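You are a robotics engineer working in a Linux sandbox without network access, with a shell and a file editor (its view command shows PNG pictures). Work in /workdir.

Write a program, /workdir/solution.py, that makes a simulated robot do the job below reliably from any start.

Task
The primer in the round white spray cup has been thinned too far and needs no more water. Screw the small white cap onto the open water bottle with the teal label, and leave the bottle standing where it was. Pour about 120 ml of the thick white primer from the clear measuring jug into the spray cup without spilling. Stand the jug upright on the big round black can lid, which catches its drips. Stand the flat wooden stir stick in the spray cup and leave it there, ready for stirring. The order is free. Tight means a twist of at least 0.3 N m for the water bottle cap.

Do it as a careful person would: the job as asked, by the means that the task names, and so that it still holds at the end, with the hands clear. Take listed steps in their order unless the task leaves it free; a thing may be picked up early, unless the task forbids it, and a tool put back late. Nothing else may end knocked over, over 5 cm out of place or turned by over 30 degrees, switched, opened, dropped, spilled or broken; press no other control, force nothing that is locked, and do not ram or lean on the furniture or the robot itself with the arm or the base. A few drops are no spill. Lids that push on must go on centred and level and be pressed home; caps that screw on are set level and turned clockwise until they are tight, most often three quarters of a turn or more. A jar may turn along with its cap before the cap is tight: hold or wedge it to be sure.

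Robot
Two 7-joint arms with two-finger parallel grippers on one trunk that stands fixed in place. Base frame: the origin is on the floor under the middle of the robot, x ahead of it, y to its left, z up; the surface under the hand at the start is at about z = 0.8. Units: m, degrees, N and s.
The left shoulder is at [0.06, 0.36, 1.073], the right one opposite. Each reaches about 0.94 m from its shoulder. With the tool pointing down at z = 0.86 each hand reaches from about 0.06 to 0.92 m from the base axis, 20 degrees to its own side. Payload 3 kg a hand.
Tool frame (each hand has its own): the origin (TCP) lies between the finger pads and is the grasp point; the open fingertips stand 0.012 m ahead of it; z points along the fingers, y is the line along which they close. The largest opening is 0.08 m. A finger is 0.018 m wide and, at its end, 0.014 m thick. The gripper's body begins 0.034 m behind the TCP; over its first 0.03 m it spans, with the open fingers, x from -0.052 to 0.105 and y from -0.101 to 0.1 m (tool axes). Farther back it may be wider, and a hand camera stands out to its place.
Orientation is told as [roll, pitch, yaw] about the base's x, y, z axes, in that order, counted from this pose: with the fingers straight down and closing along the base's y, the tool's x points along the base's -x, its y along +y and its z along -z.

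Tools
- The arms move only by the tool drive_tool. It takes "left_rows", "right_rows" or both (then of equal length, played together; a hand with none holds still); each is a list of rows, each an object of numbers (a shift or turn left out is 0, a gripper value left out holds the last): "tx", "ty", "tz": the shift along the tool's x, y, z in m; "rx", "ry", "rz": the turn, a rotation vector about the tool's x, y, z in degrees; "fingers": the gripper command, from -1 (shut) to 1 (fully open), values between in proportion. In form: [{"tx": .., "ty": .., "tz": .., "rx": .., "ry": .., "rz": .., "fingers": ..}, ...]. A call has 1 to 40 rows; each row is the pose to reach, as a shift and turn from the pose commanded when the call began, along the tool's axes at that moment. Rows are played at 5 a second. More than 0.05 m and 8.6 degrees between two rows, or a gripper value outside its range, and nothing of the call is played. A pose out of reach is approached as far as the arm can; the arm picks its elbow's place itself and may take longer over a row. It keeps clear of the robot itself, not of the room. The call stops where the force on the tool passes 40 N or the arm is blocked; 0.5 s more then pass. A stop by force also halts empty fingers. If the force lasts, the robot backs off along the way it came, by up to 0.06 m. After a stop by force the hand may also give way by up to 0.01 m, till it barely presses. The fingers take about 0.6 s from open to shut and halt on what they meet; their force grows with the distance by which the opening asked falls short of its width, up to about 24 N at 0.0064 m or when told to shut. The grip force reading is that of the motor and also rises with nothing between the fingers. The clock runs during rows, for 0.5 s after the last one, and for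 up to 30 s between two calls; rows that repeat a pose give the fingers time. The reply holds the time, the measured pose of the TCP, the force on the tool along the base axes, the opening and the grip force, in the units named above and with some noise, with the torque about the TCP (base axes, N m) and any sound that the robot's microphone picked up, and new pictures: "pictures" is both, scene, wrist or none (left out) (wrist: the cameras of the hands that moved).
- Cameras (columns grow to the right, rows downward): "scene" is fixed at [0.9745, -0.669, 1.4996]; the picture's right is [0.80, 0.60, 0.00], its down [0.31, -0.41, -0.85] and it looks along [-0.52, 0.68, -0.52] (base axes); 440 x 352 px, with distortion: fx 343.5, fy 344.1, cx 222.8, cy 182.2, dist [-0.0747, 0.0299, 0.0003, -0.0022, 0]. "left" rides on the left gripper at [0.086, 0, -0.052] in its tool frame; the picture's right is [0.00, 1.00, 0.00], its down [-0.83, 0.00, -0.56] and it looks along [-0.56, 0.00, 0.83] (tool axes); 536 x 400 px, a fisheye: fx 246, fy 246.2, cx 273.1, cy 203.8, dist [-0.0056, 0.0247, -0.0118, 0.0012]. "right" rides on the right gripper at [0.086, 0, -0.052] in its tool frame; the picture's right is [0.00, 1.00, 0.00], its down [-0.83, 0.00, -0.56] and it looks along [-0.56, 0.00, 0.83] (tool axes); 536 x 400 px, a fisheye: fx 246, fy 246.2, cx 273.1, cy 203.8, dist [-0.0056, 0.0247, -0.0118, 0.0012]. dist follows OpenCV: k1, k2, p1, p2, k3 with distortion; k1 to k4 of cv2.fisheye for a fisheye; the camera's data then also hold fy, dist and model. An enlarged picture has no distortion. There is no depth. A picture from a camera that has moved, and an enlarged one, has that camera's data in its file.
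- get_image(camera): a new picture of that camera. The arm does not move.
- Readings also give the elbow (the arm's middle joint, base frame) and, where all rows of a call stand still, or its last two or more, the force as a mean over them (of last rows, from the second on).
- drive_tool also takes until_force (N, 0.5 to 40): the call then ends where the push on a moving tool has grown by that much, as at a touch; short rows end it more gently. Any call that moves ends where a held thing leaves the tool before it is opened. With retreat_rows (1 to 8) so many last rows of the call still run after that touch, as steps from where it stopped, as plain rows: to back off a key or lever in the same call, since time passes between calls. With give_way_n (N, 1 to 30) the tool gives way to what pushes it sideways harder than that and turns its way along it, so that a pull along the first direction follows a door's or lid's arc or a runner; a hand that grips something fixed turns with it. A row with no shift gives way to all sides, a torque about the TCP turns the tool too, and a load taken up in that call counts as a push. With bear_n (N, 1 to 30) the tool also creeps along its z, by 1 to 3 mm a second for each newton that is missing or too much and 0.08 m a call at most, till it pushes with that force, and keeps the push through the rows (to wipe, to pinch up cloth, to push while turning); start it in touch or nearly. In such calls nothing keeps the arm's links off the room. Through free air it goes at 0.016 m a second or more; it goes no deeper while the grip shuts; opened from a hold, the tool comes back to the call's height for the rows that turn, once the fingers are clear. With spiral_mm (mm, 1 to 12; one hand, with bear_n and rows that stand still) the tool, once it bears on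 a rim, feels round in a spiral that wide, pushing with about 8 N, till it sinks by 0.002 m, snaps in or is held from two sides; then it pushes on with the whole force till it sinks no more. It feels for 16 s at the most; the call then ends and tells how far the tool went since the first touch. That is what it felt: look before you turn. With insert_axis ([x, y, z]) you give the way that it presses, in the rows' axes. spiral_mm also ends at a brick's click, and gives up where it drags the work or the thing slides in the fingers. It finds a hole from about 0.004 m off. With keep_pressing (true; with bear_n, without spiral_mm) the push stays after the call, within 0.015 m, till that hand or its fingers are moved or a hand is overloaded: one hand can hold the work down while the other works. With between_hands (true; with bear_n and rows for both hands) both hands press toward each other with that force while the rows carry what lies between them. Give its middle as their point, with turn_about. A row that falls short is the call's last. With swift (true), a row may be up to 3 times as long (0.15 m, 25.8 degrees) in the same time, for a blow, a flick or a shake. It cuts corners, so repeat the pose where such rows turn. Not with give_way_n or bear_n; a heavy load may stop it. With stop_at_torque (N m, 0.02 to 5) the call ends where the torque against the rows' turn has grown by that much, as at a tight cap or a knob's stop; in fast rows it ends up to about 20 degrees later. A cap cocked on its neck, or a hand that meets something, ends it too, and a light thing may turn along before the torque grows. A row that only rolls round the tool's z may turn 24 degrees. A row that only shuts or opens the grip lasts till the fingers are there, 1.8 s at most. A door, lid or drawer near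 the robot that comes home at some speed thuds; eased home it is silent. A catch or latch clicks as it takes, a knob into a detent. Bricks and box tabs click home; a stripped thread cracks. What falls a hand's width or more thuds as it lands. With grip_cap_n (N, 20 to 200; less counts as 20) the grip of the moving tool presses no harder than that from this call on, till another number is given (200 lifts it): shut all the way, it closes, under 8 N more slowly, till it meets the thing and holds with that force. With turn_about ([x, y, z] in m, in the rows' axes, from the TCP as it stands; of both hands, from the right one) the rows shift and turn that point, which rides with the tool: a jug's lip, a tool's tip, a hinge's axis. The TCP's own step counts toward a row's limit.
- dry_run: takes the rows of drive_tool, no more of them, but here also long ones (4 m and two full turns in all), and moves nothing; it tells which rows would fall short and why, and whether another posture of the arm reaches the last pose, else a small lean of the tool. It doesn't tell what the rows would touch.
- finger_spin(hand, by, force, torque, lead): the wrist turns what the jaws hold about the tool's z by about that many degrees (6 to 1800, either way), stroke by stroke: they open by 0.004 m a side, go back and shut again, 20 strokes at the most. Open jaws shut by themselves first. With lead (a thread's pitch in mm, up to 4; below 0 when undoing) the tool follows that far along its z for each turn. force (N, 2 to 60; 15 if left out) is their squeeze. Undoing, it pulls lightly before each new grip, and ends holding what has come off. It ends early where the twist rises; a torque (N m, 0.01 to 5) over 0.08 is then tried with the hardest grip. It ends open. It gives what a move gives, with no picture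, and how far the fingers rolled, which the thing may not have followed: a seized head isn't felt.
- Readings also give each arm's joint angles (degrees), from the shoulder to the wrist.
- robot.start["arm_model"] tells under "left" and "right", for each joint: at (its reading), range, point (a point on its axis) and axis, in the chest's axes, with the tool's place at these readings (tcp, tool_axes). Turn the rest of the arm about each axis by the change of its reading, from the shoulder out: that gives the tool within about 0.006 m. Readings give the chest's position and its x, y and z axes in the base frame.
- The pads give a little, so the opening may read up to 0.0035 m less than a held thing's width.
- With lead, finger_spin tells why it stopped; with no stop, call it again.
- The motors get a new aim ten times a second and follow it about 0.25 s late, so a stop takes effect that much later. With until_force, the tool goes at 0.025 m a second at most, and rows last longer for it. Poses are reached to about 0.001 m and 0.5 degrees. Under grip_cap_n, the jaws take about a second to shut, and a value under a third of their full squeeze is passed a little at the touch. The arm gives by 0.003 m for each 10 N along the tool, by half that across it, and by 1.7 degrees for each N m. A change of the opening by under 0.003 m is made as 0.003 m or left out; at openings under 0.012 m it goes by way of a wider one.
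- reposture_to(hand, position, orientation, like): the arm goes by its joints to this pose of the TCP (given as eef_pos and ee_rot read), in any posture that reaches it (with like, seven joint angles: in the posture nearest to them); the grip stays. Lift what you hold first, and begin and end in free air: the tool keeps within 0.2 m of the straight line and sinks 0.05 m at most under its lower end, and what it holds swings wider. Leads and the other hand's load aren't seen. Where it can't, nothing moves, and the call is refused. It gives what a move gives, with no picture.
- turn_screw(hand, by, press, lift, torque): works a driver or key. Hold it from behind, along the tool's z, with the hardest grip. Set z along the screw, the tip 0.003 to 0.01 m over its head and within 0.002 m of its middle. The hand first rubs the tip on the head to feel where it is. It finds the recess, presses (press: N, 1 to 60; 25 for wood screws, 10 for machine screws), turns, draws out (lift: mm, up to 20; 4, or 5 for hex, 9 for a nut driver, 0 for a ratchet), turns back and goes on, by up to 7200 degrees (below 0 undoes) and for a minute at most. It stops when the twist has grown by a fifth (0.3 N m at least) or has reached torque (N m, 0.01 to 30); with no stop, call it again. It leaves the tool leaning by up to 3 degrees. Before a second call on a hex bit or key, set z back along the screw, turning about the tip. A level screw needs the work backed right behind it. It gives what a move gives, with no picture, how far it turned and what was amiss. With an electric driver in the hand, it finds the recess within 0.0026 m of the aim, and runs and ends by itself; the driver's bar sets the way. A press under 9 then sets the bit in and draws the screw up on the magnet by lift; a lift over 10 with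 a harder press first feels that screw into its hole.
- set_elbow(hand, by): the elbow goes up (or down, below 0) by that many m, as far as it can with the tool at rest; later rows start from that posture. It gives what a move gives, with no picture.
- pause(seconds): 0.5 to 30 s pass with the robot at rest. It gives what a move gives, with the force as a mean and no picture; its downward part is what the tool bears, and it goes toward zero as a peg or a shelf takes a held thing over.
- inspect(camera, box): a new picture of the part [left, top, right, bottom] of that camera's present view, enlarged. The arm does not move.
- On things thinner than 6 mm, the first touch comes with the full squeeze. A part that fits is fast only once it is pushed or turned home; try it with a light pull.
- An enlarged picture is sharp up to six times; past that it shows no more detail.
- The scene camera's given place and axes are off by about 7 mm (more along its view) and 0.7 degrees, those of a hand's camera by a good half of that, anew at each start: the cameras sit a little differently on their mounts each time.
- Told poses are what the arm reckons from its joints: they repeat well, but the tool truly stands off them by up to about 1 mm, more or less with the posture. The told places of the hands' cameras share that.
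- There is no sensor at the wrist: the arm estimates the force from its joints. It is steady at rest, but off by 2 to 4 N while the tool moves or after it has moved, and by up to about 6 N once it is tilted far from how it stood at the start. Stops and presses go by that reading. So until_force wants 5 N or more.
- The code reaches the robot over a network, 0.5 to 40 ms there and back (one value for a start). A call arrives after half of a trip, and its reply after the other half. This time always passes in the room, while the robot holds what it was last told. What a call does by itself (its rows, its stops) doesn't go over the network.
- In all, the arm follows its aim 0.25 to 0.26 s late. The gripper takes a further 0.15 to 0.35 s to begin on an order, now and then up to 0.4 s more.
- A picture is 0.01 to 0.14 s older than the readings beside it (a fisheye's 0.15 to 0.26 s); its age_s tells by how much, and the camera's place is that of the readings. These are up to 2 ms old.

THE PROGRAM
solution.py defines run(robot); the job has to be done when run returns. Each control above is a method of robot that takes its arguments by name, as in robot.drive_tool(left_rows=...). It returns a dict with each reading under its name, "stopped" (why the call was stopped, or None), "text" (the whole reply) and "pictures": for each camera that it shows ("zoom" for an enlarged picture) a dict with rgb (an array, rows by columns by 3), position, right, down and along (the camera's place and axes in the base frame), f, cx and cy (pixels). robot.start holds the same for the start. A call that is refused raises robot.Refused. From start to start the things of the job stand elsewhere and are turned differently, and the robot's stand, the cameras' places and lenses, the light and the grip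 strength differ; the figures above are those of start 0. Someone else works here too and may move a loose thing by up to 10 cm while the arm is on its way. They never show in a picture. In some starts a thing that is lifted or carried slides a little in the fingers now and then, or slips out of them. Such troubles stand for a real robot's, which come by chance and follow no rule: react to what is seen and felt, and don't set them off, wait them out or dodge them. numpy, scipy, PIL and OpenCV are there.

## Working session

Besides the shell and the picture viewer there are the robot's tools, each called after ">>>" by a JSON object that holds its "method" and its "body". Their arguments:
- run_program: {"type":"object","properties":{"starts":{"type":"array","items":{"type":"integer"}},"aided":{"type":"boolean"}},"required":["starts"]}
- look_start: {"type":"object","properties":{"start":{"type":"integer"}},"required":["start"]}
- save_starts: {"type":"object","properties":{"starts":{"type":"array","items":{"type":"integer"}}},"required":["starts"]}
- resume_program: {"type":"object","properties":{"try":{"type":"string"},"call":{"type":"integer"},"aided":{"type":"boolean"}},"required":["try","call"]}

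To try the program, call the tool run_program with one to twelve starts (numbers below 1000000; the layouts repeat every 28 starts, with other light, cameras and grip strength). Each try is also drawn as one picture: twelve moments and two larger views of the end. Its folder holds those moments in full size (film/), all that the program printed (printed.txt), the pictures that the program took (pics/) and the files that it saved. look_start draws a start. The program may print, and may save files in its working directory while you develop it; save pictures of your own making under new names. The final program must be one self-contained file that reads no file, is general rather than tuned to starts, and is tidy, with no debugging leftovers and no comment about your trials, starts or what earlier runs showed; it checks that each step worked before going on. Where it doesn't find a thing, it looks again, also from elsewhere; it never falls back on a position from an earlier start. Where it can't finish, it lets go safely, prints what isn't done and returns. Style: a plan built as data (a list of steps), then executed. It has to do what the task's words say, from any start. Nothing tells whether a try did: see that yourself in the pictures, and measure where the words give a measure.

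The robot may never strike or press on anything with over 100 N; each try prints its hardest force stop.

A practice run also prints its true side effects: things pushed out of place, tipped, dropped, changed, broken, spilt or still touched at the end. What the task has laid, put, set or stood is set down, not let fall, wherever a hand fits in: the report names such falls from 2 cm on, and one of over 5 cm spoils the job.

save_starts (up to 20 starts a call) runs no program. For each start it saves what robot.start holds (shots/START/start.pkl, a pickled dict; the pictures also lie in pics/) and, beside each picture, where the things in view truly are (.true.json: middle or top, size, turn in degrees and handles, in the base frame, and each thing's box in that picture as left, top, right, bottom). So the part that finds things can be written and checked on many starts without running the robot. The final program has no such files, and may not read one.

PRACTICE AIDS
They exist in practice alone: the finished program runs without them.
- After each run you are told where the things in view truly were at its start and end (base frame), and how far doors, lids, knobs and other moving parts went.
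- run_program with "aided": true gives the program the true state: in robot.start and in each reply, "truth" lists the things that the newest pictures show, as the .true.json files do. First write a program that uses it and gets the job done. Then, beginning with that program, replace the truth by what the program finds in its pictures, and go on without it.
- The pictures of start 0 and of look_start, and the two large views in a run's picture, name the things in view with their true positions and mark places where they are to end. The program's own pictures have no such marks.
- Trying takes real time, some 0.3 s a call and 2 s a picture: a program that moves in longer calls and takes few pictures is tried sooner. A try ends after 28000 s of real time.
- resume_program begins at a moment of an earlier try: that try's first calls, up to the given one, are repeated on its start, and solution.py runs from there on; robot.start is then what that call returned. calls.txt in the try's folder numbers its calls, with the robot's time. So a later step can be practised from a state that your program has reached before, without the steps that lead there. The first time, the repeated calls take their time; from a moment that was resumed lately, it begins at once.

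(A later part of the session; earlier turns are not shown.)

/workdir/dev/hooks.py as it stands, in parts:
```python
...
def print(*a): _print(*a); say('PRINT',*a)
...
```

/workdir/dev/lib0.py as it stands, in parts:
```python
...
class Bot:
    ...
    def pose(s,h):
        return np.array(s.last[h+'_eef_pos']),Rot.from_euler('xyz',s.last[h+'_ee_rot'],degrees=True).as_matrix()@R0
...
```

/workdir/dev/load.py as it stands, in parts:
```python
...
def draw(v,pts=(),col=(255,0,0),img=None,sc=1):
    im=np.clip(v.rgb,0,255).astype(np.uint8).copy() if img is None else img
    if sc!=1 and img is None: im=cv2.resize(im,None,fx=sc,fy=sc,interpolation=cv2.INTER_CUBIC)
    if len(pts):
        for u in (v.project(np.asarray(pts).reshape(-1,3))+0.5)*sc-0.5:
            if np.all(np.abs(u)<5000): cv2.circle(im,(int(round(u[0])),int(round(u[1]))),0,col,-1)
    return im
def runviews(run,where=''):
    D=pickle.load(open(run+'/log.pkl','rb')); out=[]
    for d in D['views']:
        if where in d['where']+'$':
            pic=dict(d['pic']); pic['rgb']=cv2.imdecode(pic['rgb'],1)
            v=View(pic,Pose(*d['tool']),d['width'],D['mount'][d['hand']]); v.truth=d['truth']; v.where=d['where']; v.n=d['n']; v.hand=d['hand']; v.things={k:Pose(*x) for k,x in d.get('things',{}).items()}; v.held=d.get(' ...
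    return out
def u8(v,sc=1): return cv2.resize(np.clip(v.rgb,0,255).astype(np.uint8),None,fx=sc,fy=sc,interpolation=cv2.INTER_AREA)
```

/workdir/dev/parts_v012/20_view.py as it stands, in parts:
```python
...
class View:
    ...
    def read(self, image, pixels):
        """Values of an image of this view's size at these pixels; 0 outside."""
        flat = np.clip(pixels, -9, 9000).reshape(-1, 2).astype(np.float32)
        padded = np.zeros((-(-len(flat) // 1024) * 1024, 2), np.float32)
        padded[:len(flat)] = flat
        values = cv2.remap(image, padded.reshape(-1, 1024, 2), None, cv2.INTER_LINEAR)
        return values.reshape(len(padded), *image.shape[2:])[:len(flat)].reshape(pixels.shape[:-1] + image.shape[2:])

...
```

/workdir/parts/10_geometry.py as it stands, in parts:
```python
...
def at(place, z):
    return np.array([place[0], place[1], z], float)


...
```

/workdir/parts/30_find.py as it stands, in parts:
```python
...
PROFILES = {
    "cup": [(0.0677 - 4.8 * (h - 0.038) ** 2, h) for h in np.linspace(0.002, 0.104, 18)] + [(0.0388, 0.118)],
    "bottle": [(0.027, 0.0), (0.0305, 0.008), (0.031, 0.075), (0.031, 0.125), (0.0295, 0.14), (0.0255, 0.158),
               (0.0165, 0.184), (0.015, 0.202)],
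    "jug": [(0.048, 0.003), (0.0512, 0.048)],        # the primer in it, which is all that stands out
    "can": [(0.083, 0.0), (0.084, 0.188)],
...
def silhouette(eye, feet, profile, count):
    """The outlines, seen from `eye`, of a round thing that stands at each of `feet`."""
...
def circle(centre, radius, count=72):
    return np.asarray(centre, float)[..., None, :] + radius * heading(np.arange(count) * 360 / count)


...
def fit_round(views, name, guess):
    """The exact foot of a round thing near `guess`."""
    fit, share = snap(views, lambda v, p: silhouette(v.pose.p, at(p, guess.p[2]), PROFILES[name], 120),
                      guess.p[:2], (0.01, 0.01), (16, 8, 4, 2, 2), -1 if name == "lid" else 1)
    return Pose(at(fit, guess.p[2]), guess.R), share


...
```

```bash
cd /workdir; cut -c1-200 runs/013_start26/log.txt | grep -v "inhand\|/release" 
```

```text
1 2s examine_jug/need/survey l [0.46   0.2001 1.1401] w 0.08 F [-0.7, -1.8, -0.8] q [ 12  -1   5 108  10 106  17]  
2 4s examine_jug/need/survey l [0.6002 0.2204 1.1699] w 0.08 F [0.3, -1.6, -0.2] q [ 10  -1   4 105   0  76  14]  
3 8s examine_jug/need/survey l [0.4997 0.249  1.1495] w 0.08 F [1.1, -1.0, 0.3] q [ 15 -19  -1 128   0  71 -66]  
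4 11s examine_jug/need/survey l [0.5503 0.2505 1.1501] w 0.08 F [-0.2, -1.5, -0.6] q [  24  -11  -10  119   -2   72 -150]  
5 17s examine_jug/need/survey l [0.3409 0.5405 1.2419] w 0.08 F [1.1, -0.4, -1.3] q [-21 -40  -8 130  -5  90 -27]  
  ~ evidence cup 0.62 jug 0.76 lid 0.58 bottle 0.58 stick 0.88 cap 0.75 can 0.25
  = survey cup +3.0,-3.3 jug +0.0,-0.1 -90.0deg lid -0.0,+1.0 bottle +0.0,-1.1 stick -2.3,-1.7 -0.1deg cap -1.5,-3.5 can [ 1.074 -0.071] 
7 31s examine_jug/hover l [0.5254 0.13   1.0901] w 0.08 F [-0.3, -0.4, -1.4] q [ -3   5  28 108   5  84  24]  
  ~ fit_primer examine_jug 0.96
  ~ fit_spout examine_jug 0.63
  = examine_jug jug -0.2,-0.2 +0.0deg full 372 left 372 poured 0
9 34s plan_pour/examine_cup/park l [0.3404 0.5395 1.2423] w 0.08 F [0.4, -1.0, -0.6] q [-22 -40  -7 130  -5  90 -27]  
10 38s plan_pour/examine_cup r [ 0.7541 -0.1706  1.0994] w 0.08 F [0.0, -0.2, -1.9] q [ 4 34 17 68 -9 80  4]  
  ~ fit_cup examine_cup 0.89
  = examine_cup cup -0.4,-1.5 
12 42s plan_pour/park r [ 0.3383 -0.5386  1.2403] w 0.08 F [-0.8, -0.2, 0.1] q [-22 -41  -7 131  -5  90 -27]  
14 48s take_jug r [0.4268 0.0832 0.9779] w 0.0276 F [0.3, 0.4, -1.0] q [ 22  12  34 121 -38  52 -63]  
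  ~ refit confirm jug 0.68 1.4
16 51s take_jug r [0.4257 0.0824 0.9277] w 0.0276 F [-0.7, -0.2, -1.2] q [ 24  18  32 122 -44  49 -57]  
17 53s take_jug/take r [0.4259 0.0828 0.928 ] w 0.0034 F [0.4, 1.4, -0.5] q [ 24  18  32 122 -44  49 -57]  
18 54s take_jug/take r [0.4249 0.0818 0.9574] w 0.0034 F [-0.6, -0.1, -7.9] q [ 23  14  34 121 -40  51 -61]  
19 63s tip_jug r [ 0.8322 -0.2436  1.0542] w 0.0034 F [-1.3, 0.1, -8.3] q [   8   36   14   80  -74   64 -113]  
20 66s tip_jug/watch l [0.3402 0.54   1.2405] w 0.08 F [0.0, 1.7, 0.4] q [  4 -56 -41 137  12  80 -80]  
  ~ refit confirm cup 0.35 11.2
22 67s tip_jug r [ 0.8303 -0.2355  1.0261] w 0.0034 F [-2.0, -0.1, -9.2] q [  12   39   11   81  -80   66 -108]  
23 74s tip_jug r [ 0.8243 -0.2148  1.0427] w 0.0034 F [-0.2, -0.2, -7.9] q [  18   41    7   80  -88   75 -108]  
25 79s tip_jug r [ 0.8228 -0.2132  1.0446] w 0.0034 F [-0.8, -0.7, -8.0] q [  19   41    7   80  -89   76 -108]  
27 95s tip_jug r [ 0.8297 -0.2358  1.0254] w 0.0033 F [-2.4, 0.2, -6.7] q [  10   40   13   81  -82   67 -108]  
29 101s tip_jug r [ 0.8322 -0.2446  1.053 ] w 0.0033 F [-1.8, 0.1, -7.9] q [   7   37   15   81  -75   64 -113]  
31 109s stand_jug r [0.4243 0.2742 1.063 ] w 0.0032 F [-0.3, -0.3, -5.5] q [ 35  33  39  83 -44  66 -88]  
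32 111s stand_jug r [0.4239 0.2737 0.9655] w 0.0032 F [-1.4, 0.0, -4.9] q [ 36  38  35  89 -50  57 -82]  
33 113s stand_jug/watch l [0.3398 0.5404 1.2398] w 0.08 F [-0.7, -0.9, -0.4] q [  4 -46 -26 130 -11  92 -82]  
  ~ refit confirm lid 0.48 4.3
35 118s stand_jug/lower r [0.4236 0.2742 0.9392] w 0.0032 F [-0.5, -0.4, -4.0] q [ 37  40  34  89 -52  55 -81] STOP stopped in row 21 (right hand): the force on the tool changed by as much as was aske
41 130s examine_jug/park r [ 0.3442 -0.5403  1.241 ] w 0.0283 F [-0.2, -0.5, -0.3] q [-21 -40  -8 130  -5  90 -27]  
43 133s examine_jug/hover l [0.4628 0.2734 1.0941] w 0.08 F [0.2, -1.7, -0.1] q [ 12 -17   6 132 -11  78 -40]  
  ~ fit_primer examine_jug 0.99
  ~ fit_spout examine_jug 0.26
  ~ refit confirm lid 0.41 6.5
  = examine_jug jug +0.2,+0.4 +0.0deg full 372 left 258 poured 113
46 134s examine_jug/hover l [0.4583 0.2739 1.094 ] w 0.08 F [0.1, -1.6, -0.1] q [ 12 -17   6 132 -11  78 -40]  
  ~ fit_primer examine_jug 0.99
  ~ fit_spout examine_jug 0.33
  ~ refit confirm lid 0.38 3.6
  = examine_jug jug +0.3,+0.2 +0.0deg full 372 left 261 poured 111
48 137s examine_bottle/park l [0.3408 0.5403 1.2401] w 0.08 F [0.7, -0.5, -1.1] q [-12 -41 -14 130  -9  90 -22]  
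50 141s examine_bottle/examine_neck/hover r [ 0.4908 -0.0432  1.0485] w 0.0283 F [1.2, -1.4, -1.1] q [ -1  10  36 110   5  77  33]  
  ~ fit_neck examine_neck 0.98 capfit 0.19
  = examine_neck bottle +0.5,+0.5 
  = examine_bottle 
53 143s take_cap/grasp_cap/examine_cap/hover r [ 0.4842 -0.2041  1.0443] w 0.0283 F [0.1, -1.3, -1.6] q [-10  -5  27 126   8  77  14]  
  ~ fit_round examine_cap cap 0.97
  = examine_cap cap -0.2,+0.2 
56 147s take_cap/grasp_cap r [ 0.42   -0.1986  0.8426] w 0.0464 F [-0.1, -0.2, -0.8] q [ -9   4  32 157  -6  20  -1]  
  ~ refit confirm cap 0.75 1.2
58 149s take_cap/grasp_cap r [ 0.4199 -0.2004  0.8126] w 0.0464 F [-0.5, -0.5, -0.8] q [ -6  10  26 156 -18  15   7] STOP stopped in row 7 (right hand): the force on the tool passed its limit at 40 N 
PRINT screw the cap onto the water bottle: the right hand ended 0.001 m and 0 degrees off its goal: stopped in row 7 (right hand): the force on the tool passed its limit at 40 N (the readings are from
64 159s clear_hands/park r [ 0.3401 -0.539   1.2413] w 0.0714 F [1.8, 0.1, -1.3] q [-26 -40  -4 130  -3  90 -29]  
65 161s survey l [0.38   0.2997 1.1702] w 0.08 F [1.2, -3.4, -0.1] q [ -3 -20   9 122   6 111   5]  
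66 164s survey l [0.5199 0.321  1.2002] w 0.08 F [-0.5, -1.6, -0.7] q [ -4 -18   8 119   3  80   3]  
67 167s survey l [0.4207 0.3502 1.1791] w 0.08 F [1.1, -0.2, -1.5] q [ 10 -36  -6 137  -4  79 -75]  
68 170s survey l [0.4699 0.3497 1.1798] w 0.08 F [0.8, -1.0, -1.1] q [  29  -30  -22  130  -11   78 -153]  
69 176s survey l [0.3401 0.5407 1.2404] w 0.08 F [0.9, -1.9, -0.6] q [-21 -40  -8 130  -5  90 -27]  
  ~ evidence cup 0.59 jug 0.91 lid 0.56 bottle 0.59 stick 0.90 cap 0.62 can 0.27
  = survey cup -0.4,-1.5 jug +0.3,+0.2 +0.0deg lid +1.0,+1.0 bottle +0.5,+0.5 stick -1.6,-0.6 -0.0deg cap -0.2,+0.2 can +3.8,-3.6 
71 187s examine_bottle/examine_neck/hover r [ 0.4918 -0.0414  1.0496] w 0.08 F [0.0, -1.6, -0.5] q [-18  13  55 110   0  77  37]  
  ~ fit_neck examine_neck 0.98 capfit 0.23
  = examine_neck bottle +0.2,+0.9 
  = examine_bottle 
74 189s take_cap/grasp_cap/examine_cap/hover r [ 0.4863 -0.2003  1.0445] w 0.08 F [0.6, -0.4, -0.3] q [-29  -6  46 125   9  77  13]  
  ~ fit_round examine_cap cap 0.94
  = examine_cap cap -0.3,+0.1 
77 192s take_cap/grasp_cap r [ 0.4194 -0.1994  0.8436] w 0.046 F [1.2, -1.2, -0.6] q [-31   5  53 157 -11  20   2]  
  ~ refit confirm cap 0.65 1.6
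79 195s take_cap/grasp_cap r [ 0.419  -0.1997  0.8127] w 0.046 F [0.6, 0.4, -1.3] q [-23  13  40 155 -29  17  15]  
80 197s take_cap/grasp_cap/take r [ 0.419  -0.1997  0.8127] w 0.0293 F [0.6, 0.3, -1.3] q [-23  13  40 155 -29  17  15]  
81 198s take_cap/grasp_cap/take r [ 0.4195 -0.1996  0.8429] w 0.0293 F [0.3, 0.5, -2.1] q [-31   5  52 157 -12  20   2]  
82 202s hold_bottle/park r [ 0.3381 -0.5398  1.2405] w 0.0293 F [-0.3, -0.7, -1.0] q [-40 -41   5 131   3  89 -37]  
84 208s hold_bottle l [ 0.3662 -0.021   0.9033] w 0.08 F [-0.3, 0.4, 0.6] q [-37 -75 121 155  39 -32  63]  
86 212s hold_bottle/examine_neck/hover r [ 0.4925 -0.0421  1.0499] w 0.0293 F [0.3, -1.7, -0.8] q [-26  17  64 110  -4  77  40]  
  ~ fit_neck examine_neck 1.00 capfit 0.38
  = examine_neck bottle +0.3,+0.4 
88 216s hold_bottle l [ 0.4215 -0.0414  0.9047] w 0.08 F [-0.3, 2.3, -0.1] q [-46 -81 116 149  25 -33  72]  
89 217s hold_bottle l [ 0.4214 -0.0416  0.9049] w 0.0574 F [-0.8, 1.1, 1.4] q [-46 -81 116 149  25 -33  72]  
91 219s hold_bottle/examine_neck/hover r [ 0.4922 -0.0422  1.0491] w 0.0293 F [0.2, -1.1, -0.5] q [-26  17  64 110  -4  77  40]  
  ~ fit_neck examine_neck 1.00 capfit 0.31
  = examine_neck bottle +0.5,+0.6 
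  ~ fit_held_cap held_cap [-2.7  0.7 12.5] 0.88 proud 42.4
94 225s seat_cap r [ 0.4266 -0.0415  1.0265] w 0.029 F [1.1, 0.5, -1.0] q [-20 -15  59 134  16  55 -57]  
95 228s seat_cap/lower r [ 0.4267 -0.0417  1.0131] w 0.029 F [1.2, -0.3, -0.3] q [-21 -13  60 135  14  52 -56] STOP stopped in row 12 (right hand): the force on the tool changed by as much as was aske
96 233s seat_cap r [ 0.425  -0.0433  1.0077] w 0.0288 F [1.2, -0.6, 0.3] q [-20 -13  60 136  14  51 -56] STOP stopped in row 3 (right hand): it sank and bears again, or is held from two sides; the com
  ~ fit_held_cap held_cap [-3.   0.4 13.5] 0.79 proud -0.0
98 234s seat_cap r [ 0.425  -0.0433  1.0077] w 0.0418 F [0.9, -0.8, -0.4] q [-20 -13  60 136  14  51 -56]  
99 236s tighten l [ 0.4214 -0.0412  0.9046] w 0.0531 F [-0.4, 1.9, -0.1] q [-46 -81 116 149  25 -33  72]  
100 237s tighten r [ 0.4267 -0.0419  1.0068] w 0.0418 F [0.4, -0.3, -0.1] q [-20 -12  60 136  14  51 -55]  
101 265s tighten r [ 0.4251 -0.0424  1.0054] w 0.0451 F [-0.4, -1.0, 0.3] q [-11 -10  52 136  10  50 -18] STOP the twist at the wrist rose to the torque asked for 
    {'stopped': 'the twist at the wrist rose to the torque asked for', 'clock': 265.2, 'stops so far': '1, the hardest at 40 N', 'fingers rolled': 266.0, 'strokes': 4} 25.1
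  MOVED cap [0.425, -0.042, 0.999] y-41.0 -> [0.425, -0.041, 0.997] y51.0 t0
102 267s tighten r [ 0.4253 -0.0422  1.046 ] w 0.0451 F [1.3, -0.9, -1.1] q [-10 -14  49 133  13  57 -20]  
103 271s tighten/park r [ 0.3411 -0.5409  1.2392] w 0.0451 F [0.6, -0.4, -0.5] q [-34 -40   1 130   0  89 -34]  
109 282s examine_bottle/park l [0.3398 0.5399 1.2396] w 0.0783 F [1.8, -0.2, 0.5] q [ -1 -44 -21 130 -14  92 -17]  
111 286s examine_bottle/examine_neck/hover r [ 0.4939 -0.0418  1.0482] w 0.0451 F [0.9, -0.4, -0.7] q [-15  13  52 109   1  77  37]  
  ~ fit_neck examine_neck 0.22 capfit 0.37
  ~ fit_round examine_neck cap 0.37
  = examine_neck bottle +0.6,+0.8 
  = examine_bottle 
114 288s examine_stick/hover r [ 0.3594 -0.1849  1.0534] w 0.0451 F [1.9, -1.9, -0.1] q [-22 -25  42 138  23  90   8]  
  ~ fit_stick examine_stick 0.95
  = examine_stick stick -0.2,+0.9 +0.1deg 
116 292s plan/examine_cup r [ 0.7546 -0.1661  1.0989] w 0.0451 F [0.0, -1.2, -1.0] q [-10  39  40  66 -24  83  11]  
  ~ fit_cup examine_cup 0.90
  = examine_cup cup -0.4,-0.7 
118 296s plan/park r [ 0.3393 -0.5389  1.2414] w 0.0451 F [0.7, 0.0, -0.4] q [-47 -41  10 130   6  90 -40]  
119 297s plan/park r [ 0.34   -0.5401  1.2402] w 0.0451 F [-0.8, -1.6, 0.6] q [-21 -40  -8 130  -5  90 -27]  
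  ~ plan right along 0.285 yaw -0 way 31 side 1
121 304s take_stick r [ 0.2551 -0.0609  0.8426] w 0.0451 F [0.4, -0.3, 0.0] q [ 26  -2  32 164   2  18 -58]  
  ~ refit confirm stick 0.96 0.5
123 306s take_stick r [ 0.2574 -0.0622  0.813 ] w 0.0451 F [-0.7, 0.1, -1.2] q [ 26   6  27 163 -14  12 -47]  
124 308s take_stick/take r [ 0.2574 -0.0623  0.813 ] w 0.0267 F [0.1, -0.5, -0.8] q [ 26   6  27 163 -14  12 -47]  
125 309s take_stick/take r [ 0.2578 -0.062   0.8426] w 0.0267 F [-0.3, -0.3, -1.5] q [ 24  -2  33 164   3  17 -59]  
126 317s stand_stick r [ 0.8301 -0.15    1.2322] w 0.0267 F [0.3, 2.2, -0.4] q [  21   22   -8   87  140   26 -140]  
127 320s stand_stick/watch l [0.3407 0.5402 1.2399] w 0.0783 F [0.4, 0.0, 0.1] q [ 21 -70 -48 138  -4  79 -64]  
  ~ refit confirm cup 0.27 14.4
PRINT stand the stir stick in the spray cup: the cup no longer shows where it was
129 327s clear_hands r [ 0.3403 -0.5401  1.2399] w 0.0267 F [-0.1, -0.6, -1.0] q [-20 -41  -8 131  -5  90 -39]  
130 329s clear_hands/survey/park l [0.3402 0.5398 1.2403] w 0.0783 F [1.0, -1.0, 0.4] q [-20 -41  -8 130  -5  90 -26]  
131 332s clear_hands/survey l [0.5186 0.1693 1.1893] w 0.0783 F [0.9, -1.1, -0.8] q [ -3  11  23  86   8 115  22]  
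132 334s clear_hands/survey l [0.6602 0.1906 1.2205] w 0.0783 F [2.4, -2.1, -0.3] q [-2 13 21 80 -5 88 18]  
133 338s clear_hands/survey l [0.5603 0.2198 1.1996] w 0.0783 F [-0.5, -1.9, -1.0] q [ -5  -8  19 108   3  80 -66]  
134 341s clear_hands/survey l [0.6098 0.2196 1.2002] w 0.0783 F [1.0, -0.3, -0.7] q [  -2    1   16   99    0   80 -151]  
135 347s clear_hands/survey l [0.3392 0.5403 1.2394] w 0.0783 F [1.1, 0.0, -0.4] q [-45 -40   8 130   5  90 -39]  
  ~ evidence cup 0.60 jug 0.93 lid 0.47 bottle 0.64 cap 0.64 can 0.37
  = survey cup -0.4,-0.7 jug +0.3,+0.2 +0.0deg lid +1.0,+1.0 bottle +0.6,+0.8 cap +165.8,-318.2 can +3.8,-3.6 
137 358s clear_hands/put_down r [ 0.277  -0.028   0.9589] w 0.0267 F [-0.5, -0.2, -0.4] q [ 25 -19  33 154  15  43 -67]  
138 361s clear_hands/put_down r [ 0.2772 -0.0275  0.8331] w 0.0267 F [0.0, 0.6, 0.4] q [ 20   7  34 157 -12  18 -48]  
139 365s clear_hands/put_down/lower r [ 0.2783 -0.0272  0.8137] w 0.0267 F [-0.6, -1.5, 0.3] q [ 23  11  29 155 -19  16 -43] STOP stopped in row 16 (right hand): the force on the tool changed by as mu
145 377s clear_hands/park r [ 0.3388 -0.539   1.2419] w 0.0517 F [-0.1, 0.6, -0.4] q [-26 -40  -4 130  -3  90 -29]  
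146 380s survey l [0.4598 0.1997 1.14  ] w 0.0783 F [0.3, -1.7, -1.7] q [-36  -3  52 108  11 106  15]  
147 382s survey l [0.6004 0.22   1.169 ] w 0.0783 F [-0.3, -1.3, -0.5] q [-35  -1  49 105   1  76  14]  
148 385s survey l [0.5003 0.2501 1.1499] w 0.0783 F [1.7, -1.4, -0.3] q [-26 -24  35 127  14  73 -78]  
149 389s survey l [0.5502 0.2504 1.15  ] w 0.0783 F [0.4, -2.3, 0.0] q [ -14  -12   25  119    5   72 -156]  
150 395s survey l [0.3394 0.5395 1.2406] w 0.0783 F [1.6, -1.0, -0.1] q [-60 -43  18 130  12  92 -46]  
151 397s survey/park l [0.3399 0.5397 1.2396] w 0.0783 F [0.6, -0.4, -1.1] q [-21 -41  -8 131  -5  89 -27]  
  ~ evidence cup 0.64 jug 0.91 lid 0.47 bottle 0.66 stick 0.88 cap 0.46 can 0.25
  = survey cup -0.4,-0.7 jug +0.3,+0.2 +0.0deg lid +1.0,+1.0 bottle +0.6,+0.8 stick -1.6,-2.7 -0.1deg cap +142.2,+127.0 can +3.8,-3.6 
153 408s examine_stick/hover r [ 0.3824 -0.1569  1.0532] w 0.0796 F [2.6, -1.7, -0.2] q [-34 -22  56 132  25  90   9]  
  ~ fit_stick examine_stick 0.95
  = examine_stick stick +0.7,+0.7 +0.1deg 
155 410s plan/examine_cup r [ 0.7547 -0.1695  1.0986] w 0.0796 F [0.0, -1.2, -1.6] q [-15  42  50  66 -31  85  14]  
  ~ fit_cup examine_cup 0.75
  = examine_cup cup -0.2,-1.1 
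157 414s plan/park r [ 0.3391 -0.5391  1.2396] w 0.0796 F [-0.2, 0.8, -0.9] q [-59 -43  17 130  12  91 -46]  
158 416s plan/park r [ 0.3397 -0.5403  1.2399] w 0.0796 F [-0.6, -0.4, -0.1] q [-21 -41  -8 131  -5  90 -27]  
  ~ plan right along 0.285 yaw -0 way 30 side 1
160 422s take_stick r [ 0.2784 -0.0297  0.8448] w 0.0437 F [-0.6, 0.6, -0.6] q [ 25   4  30 157  -4  20 -54]  
  ~ refit confirm stick 0.97 1.1
162 424s take_stick r [ 0.2807 -0.0319  0.8128] w 0.0437 F [0.5, 0.2, -0.1] q [ 28  10  24 156 -16  15 -46]  
163 426s take_stick/take r [ 0.2807 -0.0319  0.8128] w 0.0267 F [0.4, 0.0, 0.6] q [ 28  10  24 156 -16  15 -46]  
164 428s take_stick/take r [ 0.2809 -0.0313  0.843 ] w 0.0267 F [-0.9, -1.4, -0.9] q [ 25   4  30 157  -7  20 -52]  
165 434s stand_stick r [ 0.8319 -0.1515  1.2291] w 0.0267 F [1.3, 1.7, -2.5] q [  20   22   -6   86  140   25 -140]  
166 438s stand_stick/watch l [0.3403 0.5407 1.24  ] w 0.0783 F [0.6, -0.2, -0.7] q [  4 -56 -41 138  12  80 -80]  
  ~ fit_held_stick stand_stick [ 0.5 -0.2 -0.7] [-0.   0.1 -0.2] 0.88
169 444s stand_stick r [ 0.8307 -0.149   1.1065] w 0.0267 F [0.2, 1.6, -1.1] q [  20   28   -7   95  151   38 -153]  
170 447s stand_stick r [ 0.8629 -0.1304  1.1021] w 0.0267 F [-0.4, 2.3, -2.5] q [  20   34   -7   84  150   35 -150]  
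171 449s stand_stick/lower r [ 0.8629 -0.1307  1.0903] w 0.0267 F [0.5, 1.0, -0.5] q [  20   35   -7   85  152   36 -152] STOP stopped in row 11 (right hand): the force on the tool changed by as much 
177 458s examine_stick/park l [0.3403 0.5399 1.2397] w 0.0783 F [1.2, -1.5, -0.4] q [-20 -40  -9 130  -6  90 -26]  
178 463s examine_stick/park r [ 0.3404 -0.5387  1.2397] w 0.0517 F [-1.0, -0.1, -1.3] q [-32 -40  -1 130  -1  90 -32]  
179 466s examine_stick/watch l [0.3394 0.5405 1.2403] w 0.0783 F [0.7, 0.9, 1.2] q [  7 -60 -45 139  13  78 -80]  
181 470s examine_stick/watch r [ 0.3392 -0.5403  1.2387] w 0.0796 F [-0.2, 1.3, -1.8] q [-13 -56 -30 145  21  71 -77]  
  ~ spot_stood_stick examine_stick 0.81
  = examine_stick 
PRINT done: pour about 120 ml of primer into the spray cup
PRINT done: stand the jug on the can lid
PRINT done: screw the cap onto the water bottle
PRINT done: stand the stir stick in the spray cup
```

```bash
cd /workdir && grep "~\|=\|MOVED\|HEARD" runs/013_start27/log.txt | cut -c1-200; grep -A2 stand_stick runs/013_start27/log.txt | cut -c1-200
```

```text
  ~ evidence cup 0.64 jug 0.69 lid 0.67 bottle 0.49 stick 0.95 cap 0.84 can 0.19
  = survey cup +2.4,-2.0 jug -0.1,+0.5 +116.0deg lid -0.9,+0.9 bottle +0.2,-2.7 stick -0.3,-1.5 -0.0deg cap +0.7,-4.3 can [1.295 0.18 ] 
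  ~ fit_primer examine_jug 1.00
  ~ fit_spout examine_jug 0.33
  = examine_jug jug +0.9,-0.1 +0.0deg full 296 left 296 poured 0
  ~ fit_cup examine_cup 0.35
  = examine_cup cup -0.1,-0.3 
  ~ refit confirm jug 0.89 1.2
  ~ refit confirm cup 0.40 1.9
  ~ refit confirm lid 0.61 5.7
  ~ fit_primer examine_jug 1.00
  ~ fit_spout examine_jug 0.30
  ~ refit confirm lid 0.77 1.2
  = examine_jug jug -0.4,-0.7 -2.0deg full 296 left 172 poured 124
  ~ fit_primer examine_jug 1.00
  ~ fit_spout examine_jug 0.30
  ~ refit confirm lid 0.78 1.2
  = examine_jug jug -0.2,-0.5 -2.0deg full 296 left 173 poured 123
  ~ fit_neck examine_neck 1.00 capfit 0.17
  = examine_neck bottle +0.4,+0.3 
  = examine_bottle 
  ~ fit_round examine_cap cap 0.80
  = examine_cap cap -0.7,-0.5 
  ~ refit confirm cap 0.51 1.5
  ~ fit_neck examine_neck 0.99 capfit 0.33
  = examine_neck bottle +1.1,+0.9 
  ~ fit_neck examine_neck 0.69 capfit 0.28
  = examine_neck bottle +0.6,+1.6 
  ~ fit_held_cap held_cap [-2.2  0.6 13.6] 0.86 proud 41.7
  ~ fit_held_cap held_cap [-2.6  0.7 13.7] 0.68 proud -0.9
  MOVED cap [0.623, -0.174, 0.999] y-42.0 -> [0.623, -0.174, 0.997] y48.0 t0
  ~ fit_neck examine_neck 0.22 capfit 0.38
  ~ fit_round examine_neck cap 0.38
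  = examine_neck bottle +1.0,+0.4 
  = examine_bottle 
  ~ fit_stick examine_stick 0.97
  = examine_stick stick -0.0,-0.6 -0.1deg 
  ~ fit_cup examine_cup 0.47
  = examine_cup cup -0.2,+0.4 
  ~ plan left along 0.205 yaw 180 way 6 side 1
  ~ refit confirm stick 0.96 0.3
  ~ refit confirm cup 0.39 1.8
  ~ fit_held_stick stand_stick [-0.6  1.5  0.5] [ 0.  -0.1 -0.3] 0.77
  ~ spot_stood_stick examine_stick 0.61
  = examine_stick 
104 266s stand_stick l [0.819  0.0148 1.1514] w 0.0269 F [-1.1, 0.2, 1.4] q [  22   33   10   83 -126   45  -52]  
  inhand stick [-53   0  10] t91
105 270s stand_stick/watch r [ 0.3393 -0.5403  1.2398] w 0.0801 F [2.2, -3.0, -1.6] q [  5 -59 -40 139   7  78 -72]  
  inhand stick [-53   0  10] t91
  ~ refit confirm cup 0.39 1.8
  ~ fit_held_stick stand_stick [-0.6  1.5  0.5] [ 0.  -0.1 -0.3] 0.77
108 276s stand_stick l [0.8177 0.018  1.0248] w 0.0269 F [-3.1, -0.3, 1.3] q [  24   41    8   86 -133   52  -39]  
  inhand stick [-52   0  11] t91
109 279s stand_stick l [0.8515 0.0208 1.0216] w 0.0269 F [-2.4, 0.0, 1.1] q [  23   47    7   77 -133   49  -42]  
  inhand stick [-53   0   9] t88
110 282s stand_stick/lower l [0.8515 0.021  1.0089] w 0.0269 F [-2.1, -1.0, 2.6] q [  23   48    7   76 -134   50  -40] STOP stopped in row 13 (left hand): the force on the tool changed by as much as 
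  inhand stick [-52   0   7] t88
111 283s stand_stick/release l [0.8515 0.021  1.0088] w 0.0297 F [-2.4, -0.7, 1.9] q [  23   48    7   76 -134   50  -40]  
  inhand stick [-52   1   8] t88
112 285s stand_stick/release l [0.8515 0.0209 1.0087] w 0.0339 F [-2.6, -0.8, 1.8] q [  23   48    7   76 -134   50  -40]  
  inhand stick [-52   1   8] t88
113 286s stand_stick/release l [0.8515 0.0209 1.0087] w 0.0378 F [-2.4, -0.9, 1.8] q [  23   48    7   76 -134   50  -40]  
  inhand stick [-52   1   8] t88
114 287s stand_stick/release l [0.8515 0.0209 1.0087] w 0.0518 F [-2.2, -0.8, 1.8] q [  23   48    7   76 -134   50  -40]  
  inhand stick [-52   1   8] t88
115 289s stand_stick/release l [0.7914 0.0152 1.0079] w 0.0518 F [-2.2, 0.4, 1.2] q [  26   40    7   92 -134   57  -36]  
116 297s examine_stick/park l [0.3426 0.5402 1.2424] w 0.0518 F [0.6, 1.0, -0.1] q [ -7 -42 -17 130 -11  91 -20]  
117 299s examine_stick/park r [ 0.3402 -0.5402  1.2405] w 0.0801 F [0.3, -0.4, -1.1] q [-22 -40  -7 130  -5  90 -27]  
```

```bash
cd /workdir && cat > dev/t_b.py <<'E'
exec(open('/workdir/dev/t_spot.py').read().split("if __name__")[0])
ims=[]
for run in sorted(glob.glob('runs/013_*')):
    for w,name in (('tip_jug/watch','cup'),('stand_stick/watch','cup'),('stand_jug/watch','lid'),('examine_cup$','cup')):
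        v=runviews(run,w)[0]; f,q=fit_round([v],name,v.things[name]); print(run,w,v.rgb.shape,v.focal,q)
        ims.append(cv2.resize(draw(v,silhouette(v.pose.p,f.p,PROFILES[name],120)),(300,300),interpolation=cv2.INTER_AREA))
    V=runviews(run,'examine_bottle/examine_neck$')
    for v in (V[0],V[-1]):
        ims.append(cv2.resize(draw(v,circle(at(v.things['bottle'].p,1.002),0.015)),(300,300),interpolation=cv2.INTER_AREA))
    for v in runviews(run,'examine_stick/watch'): ims.append(cv2.resize(u8(v),(300,300),interpolation=cv2.INTER_AREA))
cv2.imwrite('dev/v.png',np.vstack([np.hstack(ims[i:i+4]) for i in range(0,len(ims),4)])[...,::-1])
E
python dev/t_b.py
```

```text
runs/013_start26 tip_jug/watch (536, 536, 3) [1999.5 1999.5] 0.35
runs/013_start26 stand_stick/watch (536, 536, 3) [1999.5 1999.5] 0.26666666666666666
runs/013_start26 stand_jug/watch (536, 536, 3) [1197.4 1197.4] 0.48333333333333334
runs/013_start26 examine_cup$ (536, 536, 3) [913.7 913.7] 0.8916666666666667
runs/013_start27 tip_jug/watch (536, 536, 3) [1999.5 1999.5] 0.4
runs/013_start27 stand_stick/watch (536, 536, 3) [1999.5 1999.5] 0.39166666666666666
runs/013_start27 stand_jug/watch (536, 536, 3) [1999.5 1999.5] 0.6083333333333333
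runs/013_start27 examine_cup$ (536, 536, 3) [977.9 977.9] 0.35
```

View /workdir/dev/v.png

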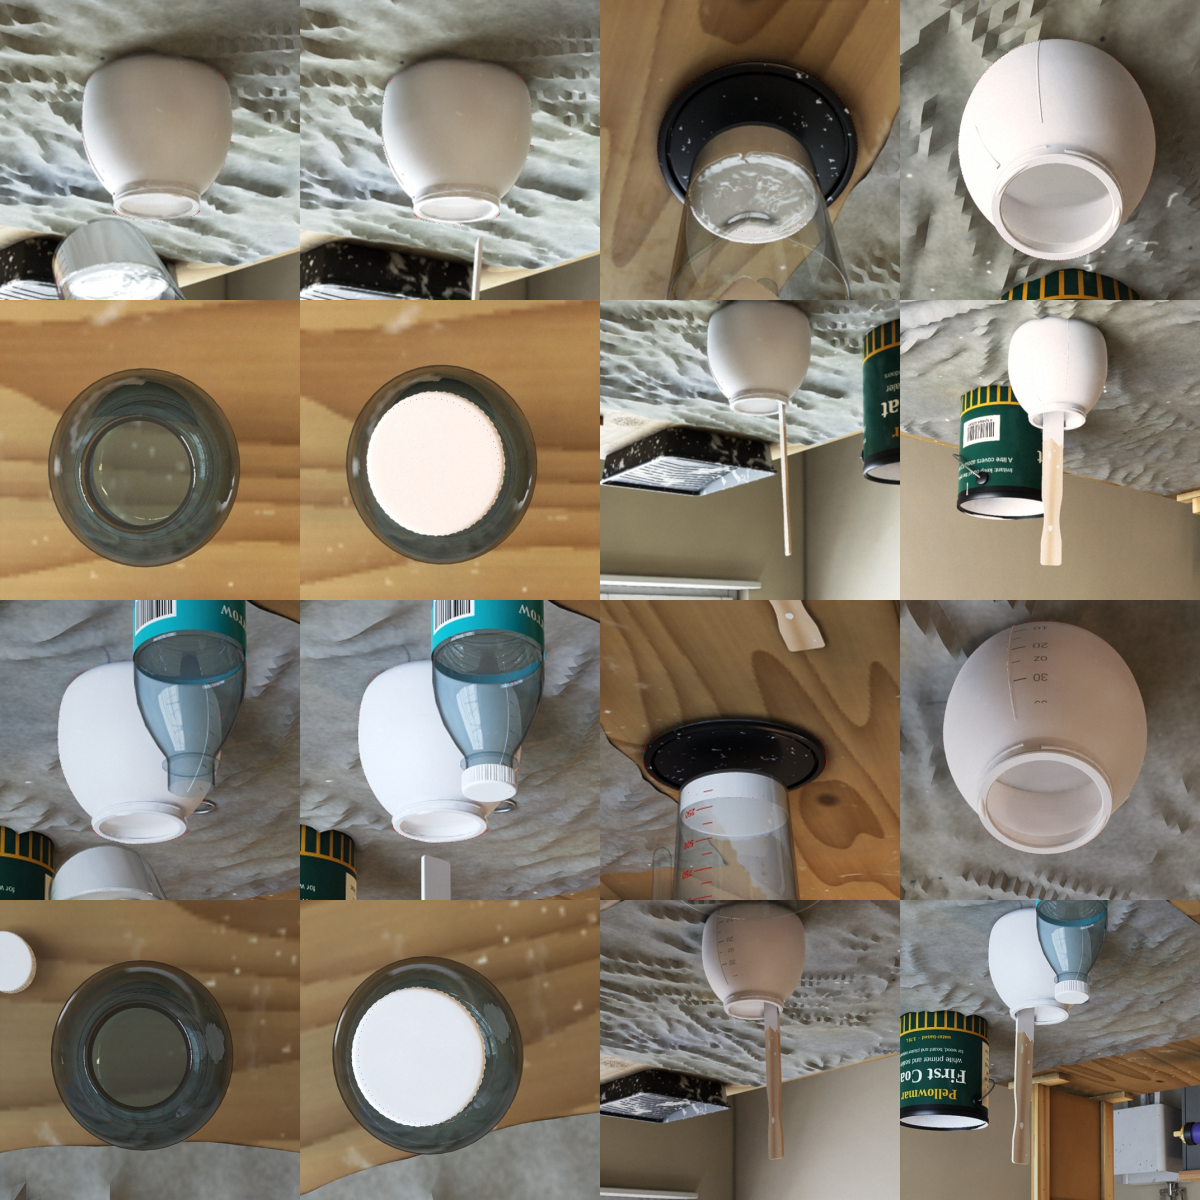

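```bash
cd /workdir; wc -l parts/*.py dev/hooks.py; cat parts/10_geometry.py parts/20_view.py
```

```text
   97 parts/10_geometry.py
  126 parts/20_view.py
  367 parts/30_find.py
  169 parts/40_reach.py
   26 parts/45_liquid.py
   90 parts/50_rig.py
  283 parts/60_bench.py
  153 parts/70_primer.py
  143 parts/75_cap.py
  101 parts/80_stick.py
   50 parts/90_run.py
  109 dev/hooks.py
 1714 total
import contextlib
import heapq
import itertools
import math
from collections import namedtuple

import cv2
import numpy as np
from scipy import ndimage, optimize
from scipy.spatial.transform import Rotation

# ----------------------------------------------------------------------------- geometry

X, Y, Z = np.eye(3)
DOWN = np.diag([-1.0, 1.0, -1.0])       # the tool's axes with the fingers straight down
BENCH = 0.80


class Trouble(Exception):
    """A step did not work out; the message says what was seen or felt."""


def expect(condition, otherwise):
    if not condition:
        raise Trouble(otherwise)


def unit(v):
    v = np.asarray(v, float)
    return v / np.linalg.norm(v, axis=-1, keepdims=True)


def turn(axis, degrees):
    return Rotation.from_rotvec(unit(axis) * math.radians(degrees)).as_matrix()


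def heading(degrees):
    """Level unit vectors for one or many azimuths."""
    a = np.radians(degrees)
    return np.stack([np.cos(a), np.sin(a), np.zeros_like(a)], -1)


def azimuth(v):
    return math.degrees(math.atan2(v[1], v[0]))


def wrap(degrees):
    return (degrees + 180.0) % 360.0 - 180.0


def at(place, z):
    return np.array([place[0], place[1], z], float)


def apart(a, b):
    """The level distance between two places."""
    return math.hypot(a[0] - b[0], a[1] - b[1])


class Pose:
    """A rigid frame: its origin p and its axes as the columns of R."""

    def __init__(self, p=(0, 0, 0), R=np.eye(3)):
        self.p, self.R = np.asarray(p, float), np.asarray(R, float)

    def __matmul__(self, other):
        if isinstance(other, Pose):
            return Pose(self.p + self.R @ other.p, self.R @ other.R)
        return np.asarray(other, float) @ self.R.T + self.p

    def __add__(self, shift):
        return Pose(self.p + shift, self.R)

    def inverse(self):
        return Pose(-self.R.T @ self.p, self.R.T)

    def nudged(self, step):
        """This frame after a shift (m) and a turn (rad) along its own axes."""
        return self @ Pose(step[:3], Rotation.from_rotvec(step[3:]).as_matrix())

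    def turn_to(self, other):
        """The rotation vector (degrees, own axes) that leads to the other frame."""
        return Rotation.from_matrix(self.R.T @ other.R).as_rotvec(degrees=True)

    def gap(self, other):
        """Distance (m) and angle (degrees) to the other frame."""
        return np.linalg.norm(other.p - self.p), np.linalg.norm(self.turn_to(other))

    def toward(self, other, share):
        part = Rotation.from_rotvec(self.turn_to(other) * share, degrees=True).as_matrix()
        return Pose(self.p + (other.p - self.p) * share, self.R @ part)


def tool_axes(yaw, lean=0.0):
    """Fingers down, leaning `lean` degrees toward the azimuth `yaw`, with the camera behind them."""
    return turn(Z, yaw) @ turn(Y, -lean) @ DOWN


# ----------------------------------------------------------------------------- pictures

class View:
    """A picture with its camera; `mount` corrects the told place of a hand's camera."""

    def __init__(self, picture, tool=None, opening=0.08, mount=np.zeros(6)):
        self.rgb = np.asarray(picture["rgb"], np.float32)
        axes = np.column_stack([picture[k] for k in ("right", "down", "along")])
        self.told = Pose(picture["position"], Rotation.from_matrix(axes).as_matrix())
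        self.pose = self.told.nudged(mount)
        self.focal = np.array([picture["f"], picture.get("fy", picture["f"])])
        self.centre = np.array([picture["cx"], picture["cy"]]) - 0.5      # counted from the first pixel's middle
        self.model, self.dist = picture.get("model"), picture.get("dist")
        self.tool, self.opening = tool, opening
        self.clear = self._clear_pixels()
        self.pale = blur(self.rgb[..., 1:].mean(-1), 0.8)      # green and blue set white off from wood best
        self._tones = {}

    def project(self, points):
        x, y, z = np.moveaxis((np.asarray(points, float) - self.pose.p) @ self.pose.R, -1, 0)
        k = self.dist
        if self.model == "fisheye":
            r = np.hypot(x, y) + 1e-12
            t = np.minimum(np.arctan2(r, z), 1.5)
            gain = t * np.polyval([k[3], k[2], k[1], k[0], 1], t * t) / r
            a, b = x * gain, y * gain
        else:
            z = np.maximum(z, 1e-4)
            a, b = x / z, y / z
            if self.model == "radial":
                r2 = np.minimum(a * a + b * b, 1.5)
                gain = np.polyval([k[4], k[1], k[0], 1], r2)
                a, b = (a * gain + 2 * k[2] * a * b + k[3] * (r2 + 2 * a * a),
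                        b * gain + 2 * k[3] * a * b + k[2] * (r2 + 2 * b * b))
        return np.stack([a, b], -1) * self.focal + self.centre

    def _clear_pixels(self):
        """1 where neither the hand's own parts nor the rim of the lens are in the way."""
        height, width = self.rgb.shape[:2]
        clear = np.zeros((height, width), np.uint8)
        clear[2:-2, 2:-2] = 1
        if self.model == "fisheye":
            v, u = np.mgrid[:height, :width]
            clear[np.hypot(u - self.centre[0], v - self.centre[1]) > 0.485 * width] = 0
        if self.tool is None:
            return clear
        half = self.opening / 2
        boxes = [((-0.03, 0.022), (y, y + 0.02), (-0.06, -0.033)) for y in np.arange(-0.1, 0.09, 0.02)]
        for side in (-1, 1):
            boxes.append(((-0.011, 0.011), (side * (half - 0.002), side * (half + 0.016)), (-0.014, 0.014)))
            boxes.append(((-0.013, 0.013), (side * (half + 0.002), side * (half + 0.028)), (-0.034, -0.008)))
        for box in boxes:
            corners = self.project(self.tool @ np.array(list(itertools.product(*box))))
            cv2.fillConvexPoly(clear, cv2.convexHull(np.clip(corners, -9000, 9000).astype(np.int32)), 0)
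        return clear

    def read(self, image, pixels):
        """Values of an image of this view's size at these pixels; 0 outside."""
        flat = np.clip(pixels, -9, 9000).reshape(-1, 2).astype(np.float32)
        padded = np.zeros((-(-len(flat) // 1024) * 1024, 2), np.float32)
        padded[:len(flat)] = flat
        values = cv2.remap(image, padded.reshape(-1, 1024, 2), None, cv2.INTER_LINEAR)
        return values.reshape(len(padded), *image.shape[2:])[:len(flat)].reshape(pixels.shape[:-1] + image.shape[2:])

    def tones(self, reach):
        """Log colours, smoothed for comparing pixels that lie `reach` to each side of an edge."""
        if reach not in self._tones:
            self._tones[reach] = np.log(blur(self.rgb, 0.4 * reach) + 15)
        return self._tones[reach]

    def sample(self, points):
        """The colours at these points of the room, and whether the view shows them."""
        pixels = self.project(points)
        return self.read(self.rgb, pixels), self.read(self.clear, pixels) > 0


def grid(x_range, y_range, step, z=BENCH):
    x, y = np.meshgrid(np.arange(*x_range, step), np.arange(*y_range, step), indexing="ij")
    return np.stack([x, y, np.full_like(x, z)], -1)


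def blur(image, sigma):
    return cv2.GaussianBlur(np.asarray(image, np.float32), (0, 0), sigma)


def woodiness(rgb):
    return (rgb[..., 0] - rgb[..., 2]) / (rgb[..., 0] + 10)


def calibrate(views):
    """The correction of one camera's mount that makes the bench's grain agree in all its views."""
    step = 0.002
    points = grid((0.2, 0.9), (-0.75, 0.75), step)
    mount = np.zeros(6)
    prior = np.diag(1 / np.array([0.005] * 3 + [0.01] * 3) ** 2)
    for sigma in (3.0, 3.0, 2.0, 2.0, 1.2, 1.2, 1.0, 1.0):
        layers = []
        for view in views:
            view.pose = view.told.nudged(mount)
            rgb, seen = view.sample(points)
            ray = points - view.pose.p
            wood = seen & (woodiness(cv2.blur(rgb, (3, 3))) > 0.15) & (unit(ray)[..., 2] < -0.55)
            grey = np.log(rgb[..., 1] + rgb[..., 2] + 20)
            fine, broad = (blur(grey * wood, s) / (blur(wood, s) + 1e-6) for s in (sigma, 3 * sigma + 1))
            grain = fine - broad
            grain /= np.sqrt(blur(grain * grain * wood, 10) / (blur(wood, 10) + 1e-6)) + 0.005
            gx, gy = np.gradient(grain, step)
            pull = np.stack([gx, gy, -(gx * ray[..., 0] + gy * ray[..., 1]) / ray[..., 2]], -1)
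            slope = -np.concatenate([pull @ view.pose.R, np.cross(ray, pull) @ view.pose.R], -1)
            layers.append((grain, slope, blur(wood, 2 + sigma) > 0.97))
        normal, push, agreement = prior.copy(), -prior @ mount, []
        for (grain_a, slope_a, ok_a), (grain_b, slope_b, ok_b) in itertools.combinations(layers, 2):
            both = ok_a & ok_b
            error, slope = (grain_a - grain_b)[both], (slope_a - slope_b)[both]
            local = blur((grain_a - grain_b) ** 2 * both, 6)[both]
            weight = 0.05 / (0.1 + local + error ** 2)
            normal += (slope.T * weight) @ slope
            push -= slope.T @ (weight * error)
            agreement.append(error)
        mount = mount + np.linalg.solve(normal, push)
    for view in views:
        view.pose = view.told.nudged(mount)
    errors = np.abs(np.concatenate(agreement))
    return mount, len(errors) > 3000 and np.median(errors) < 0.5
```

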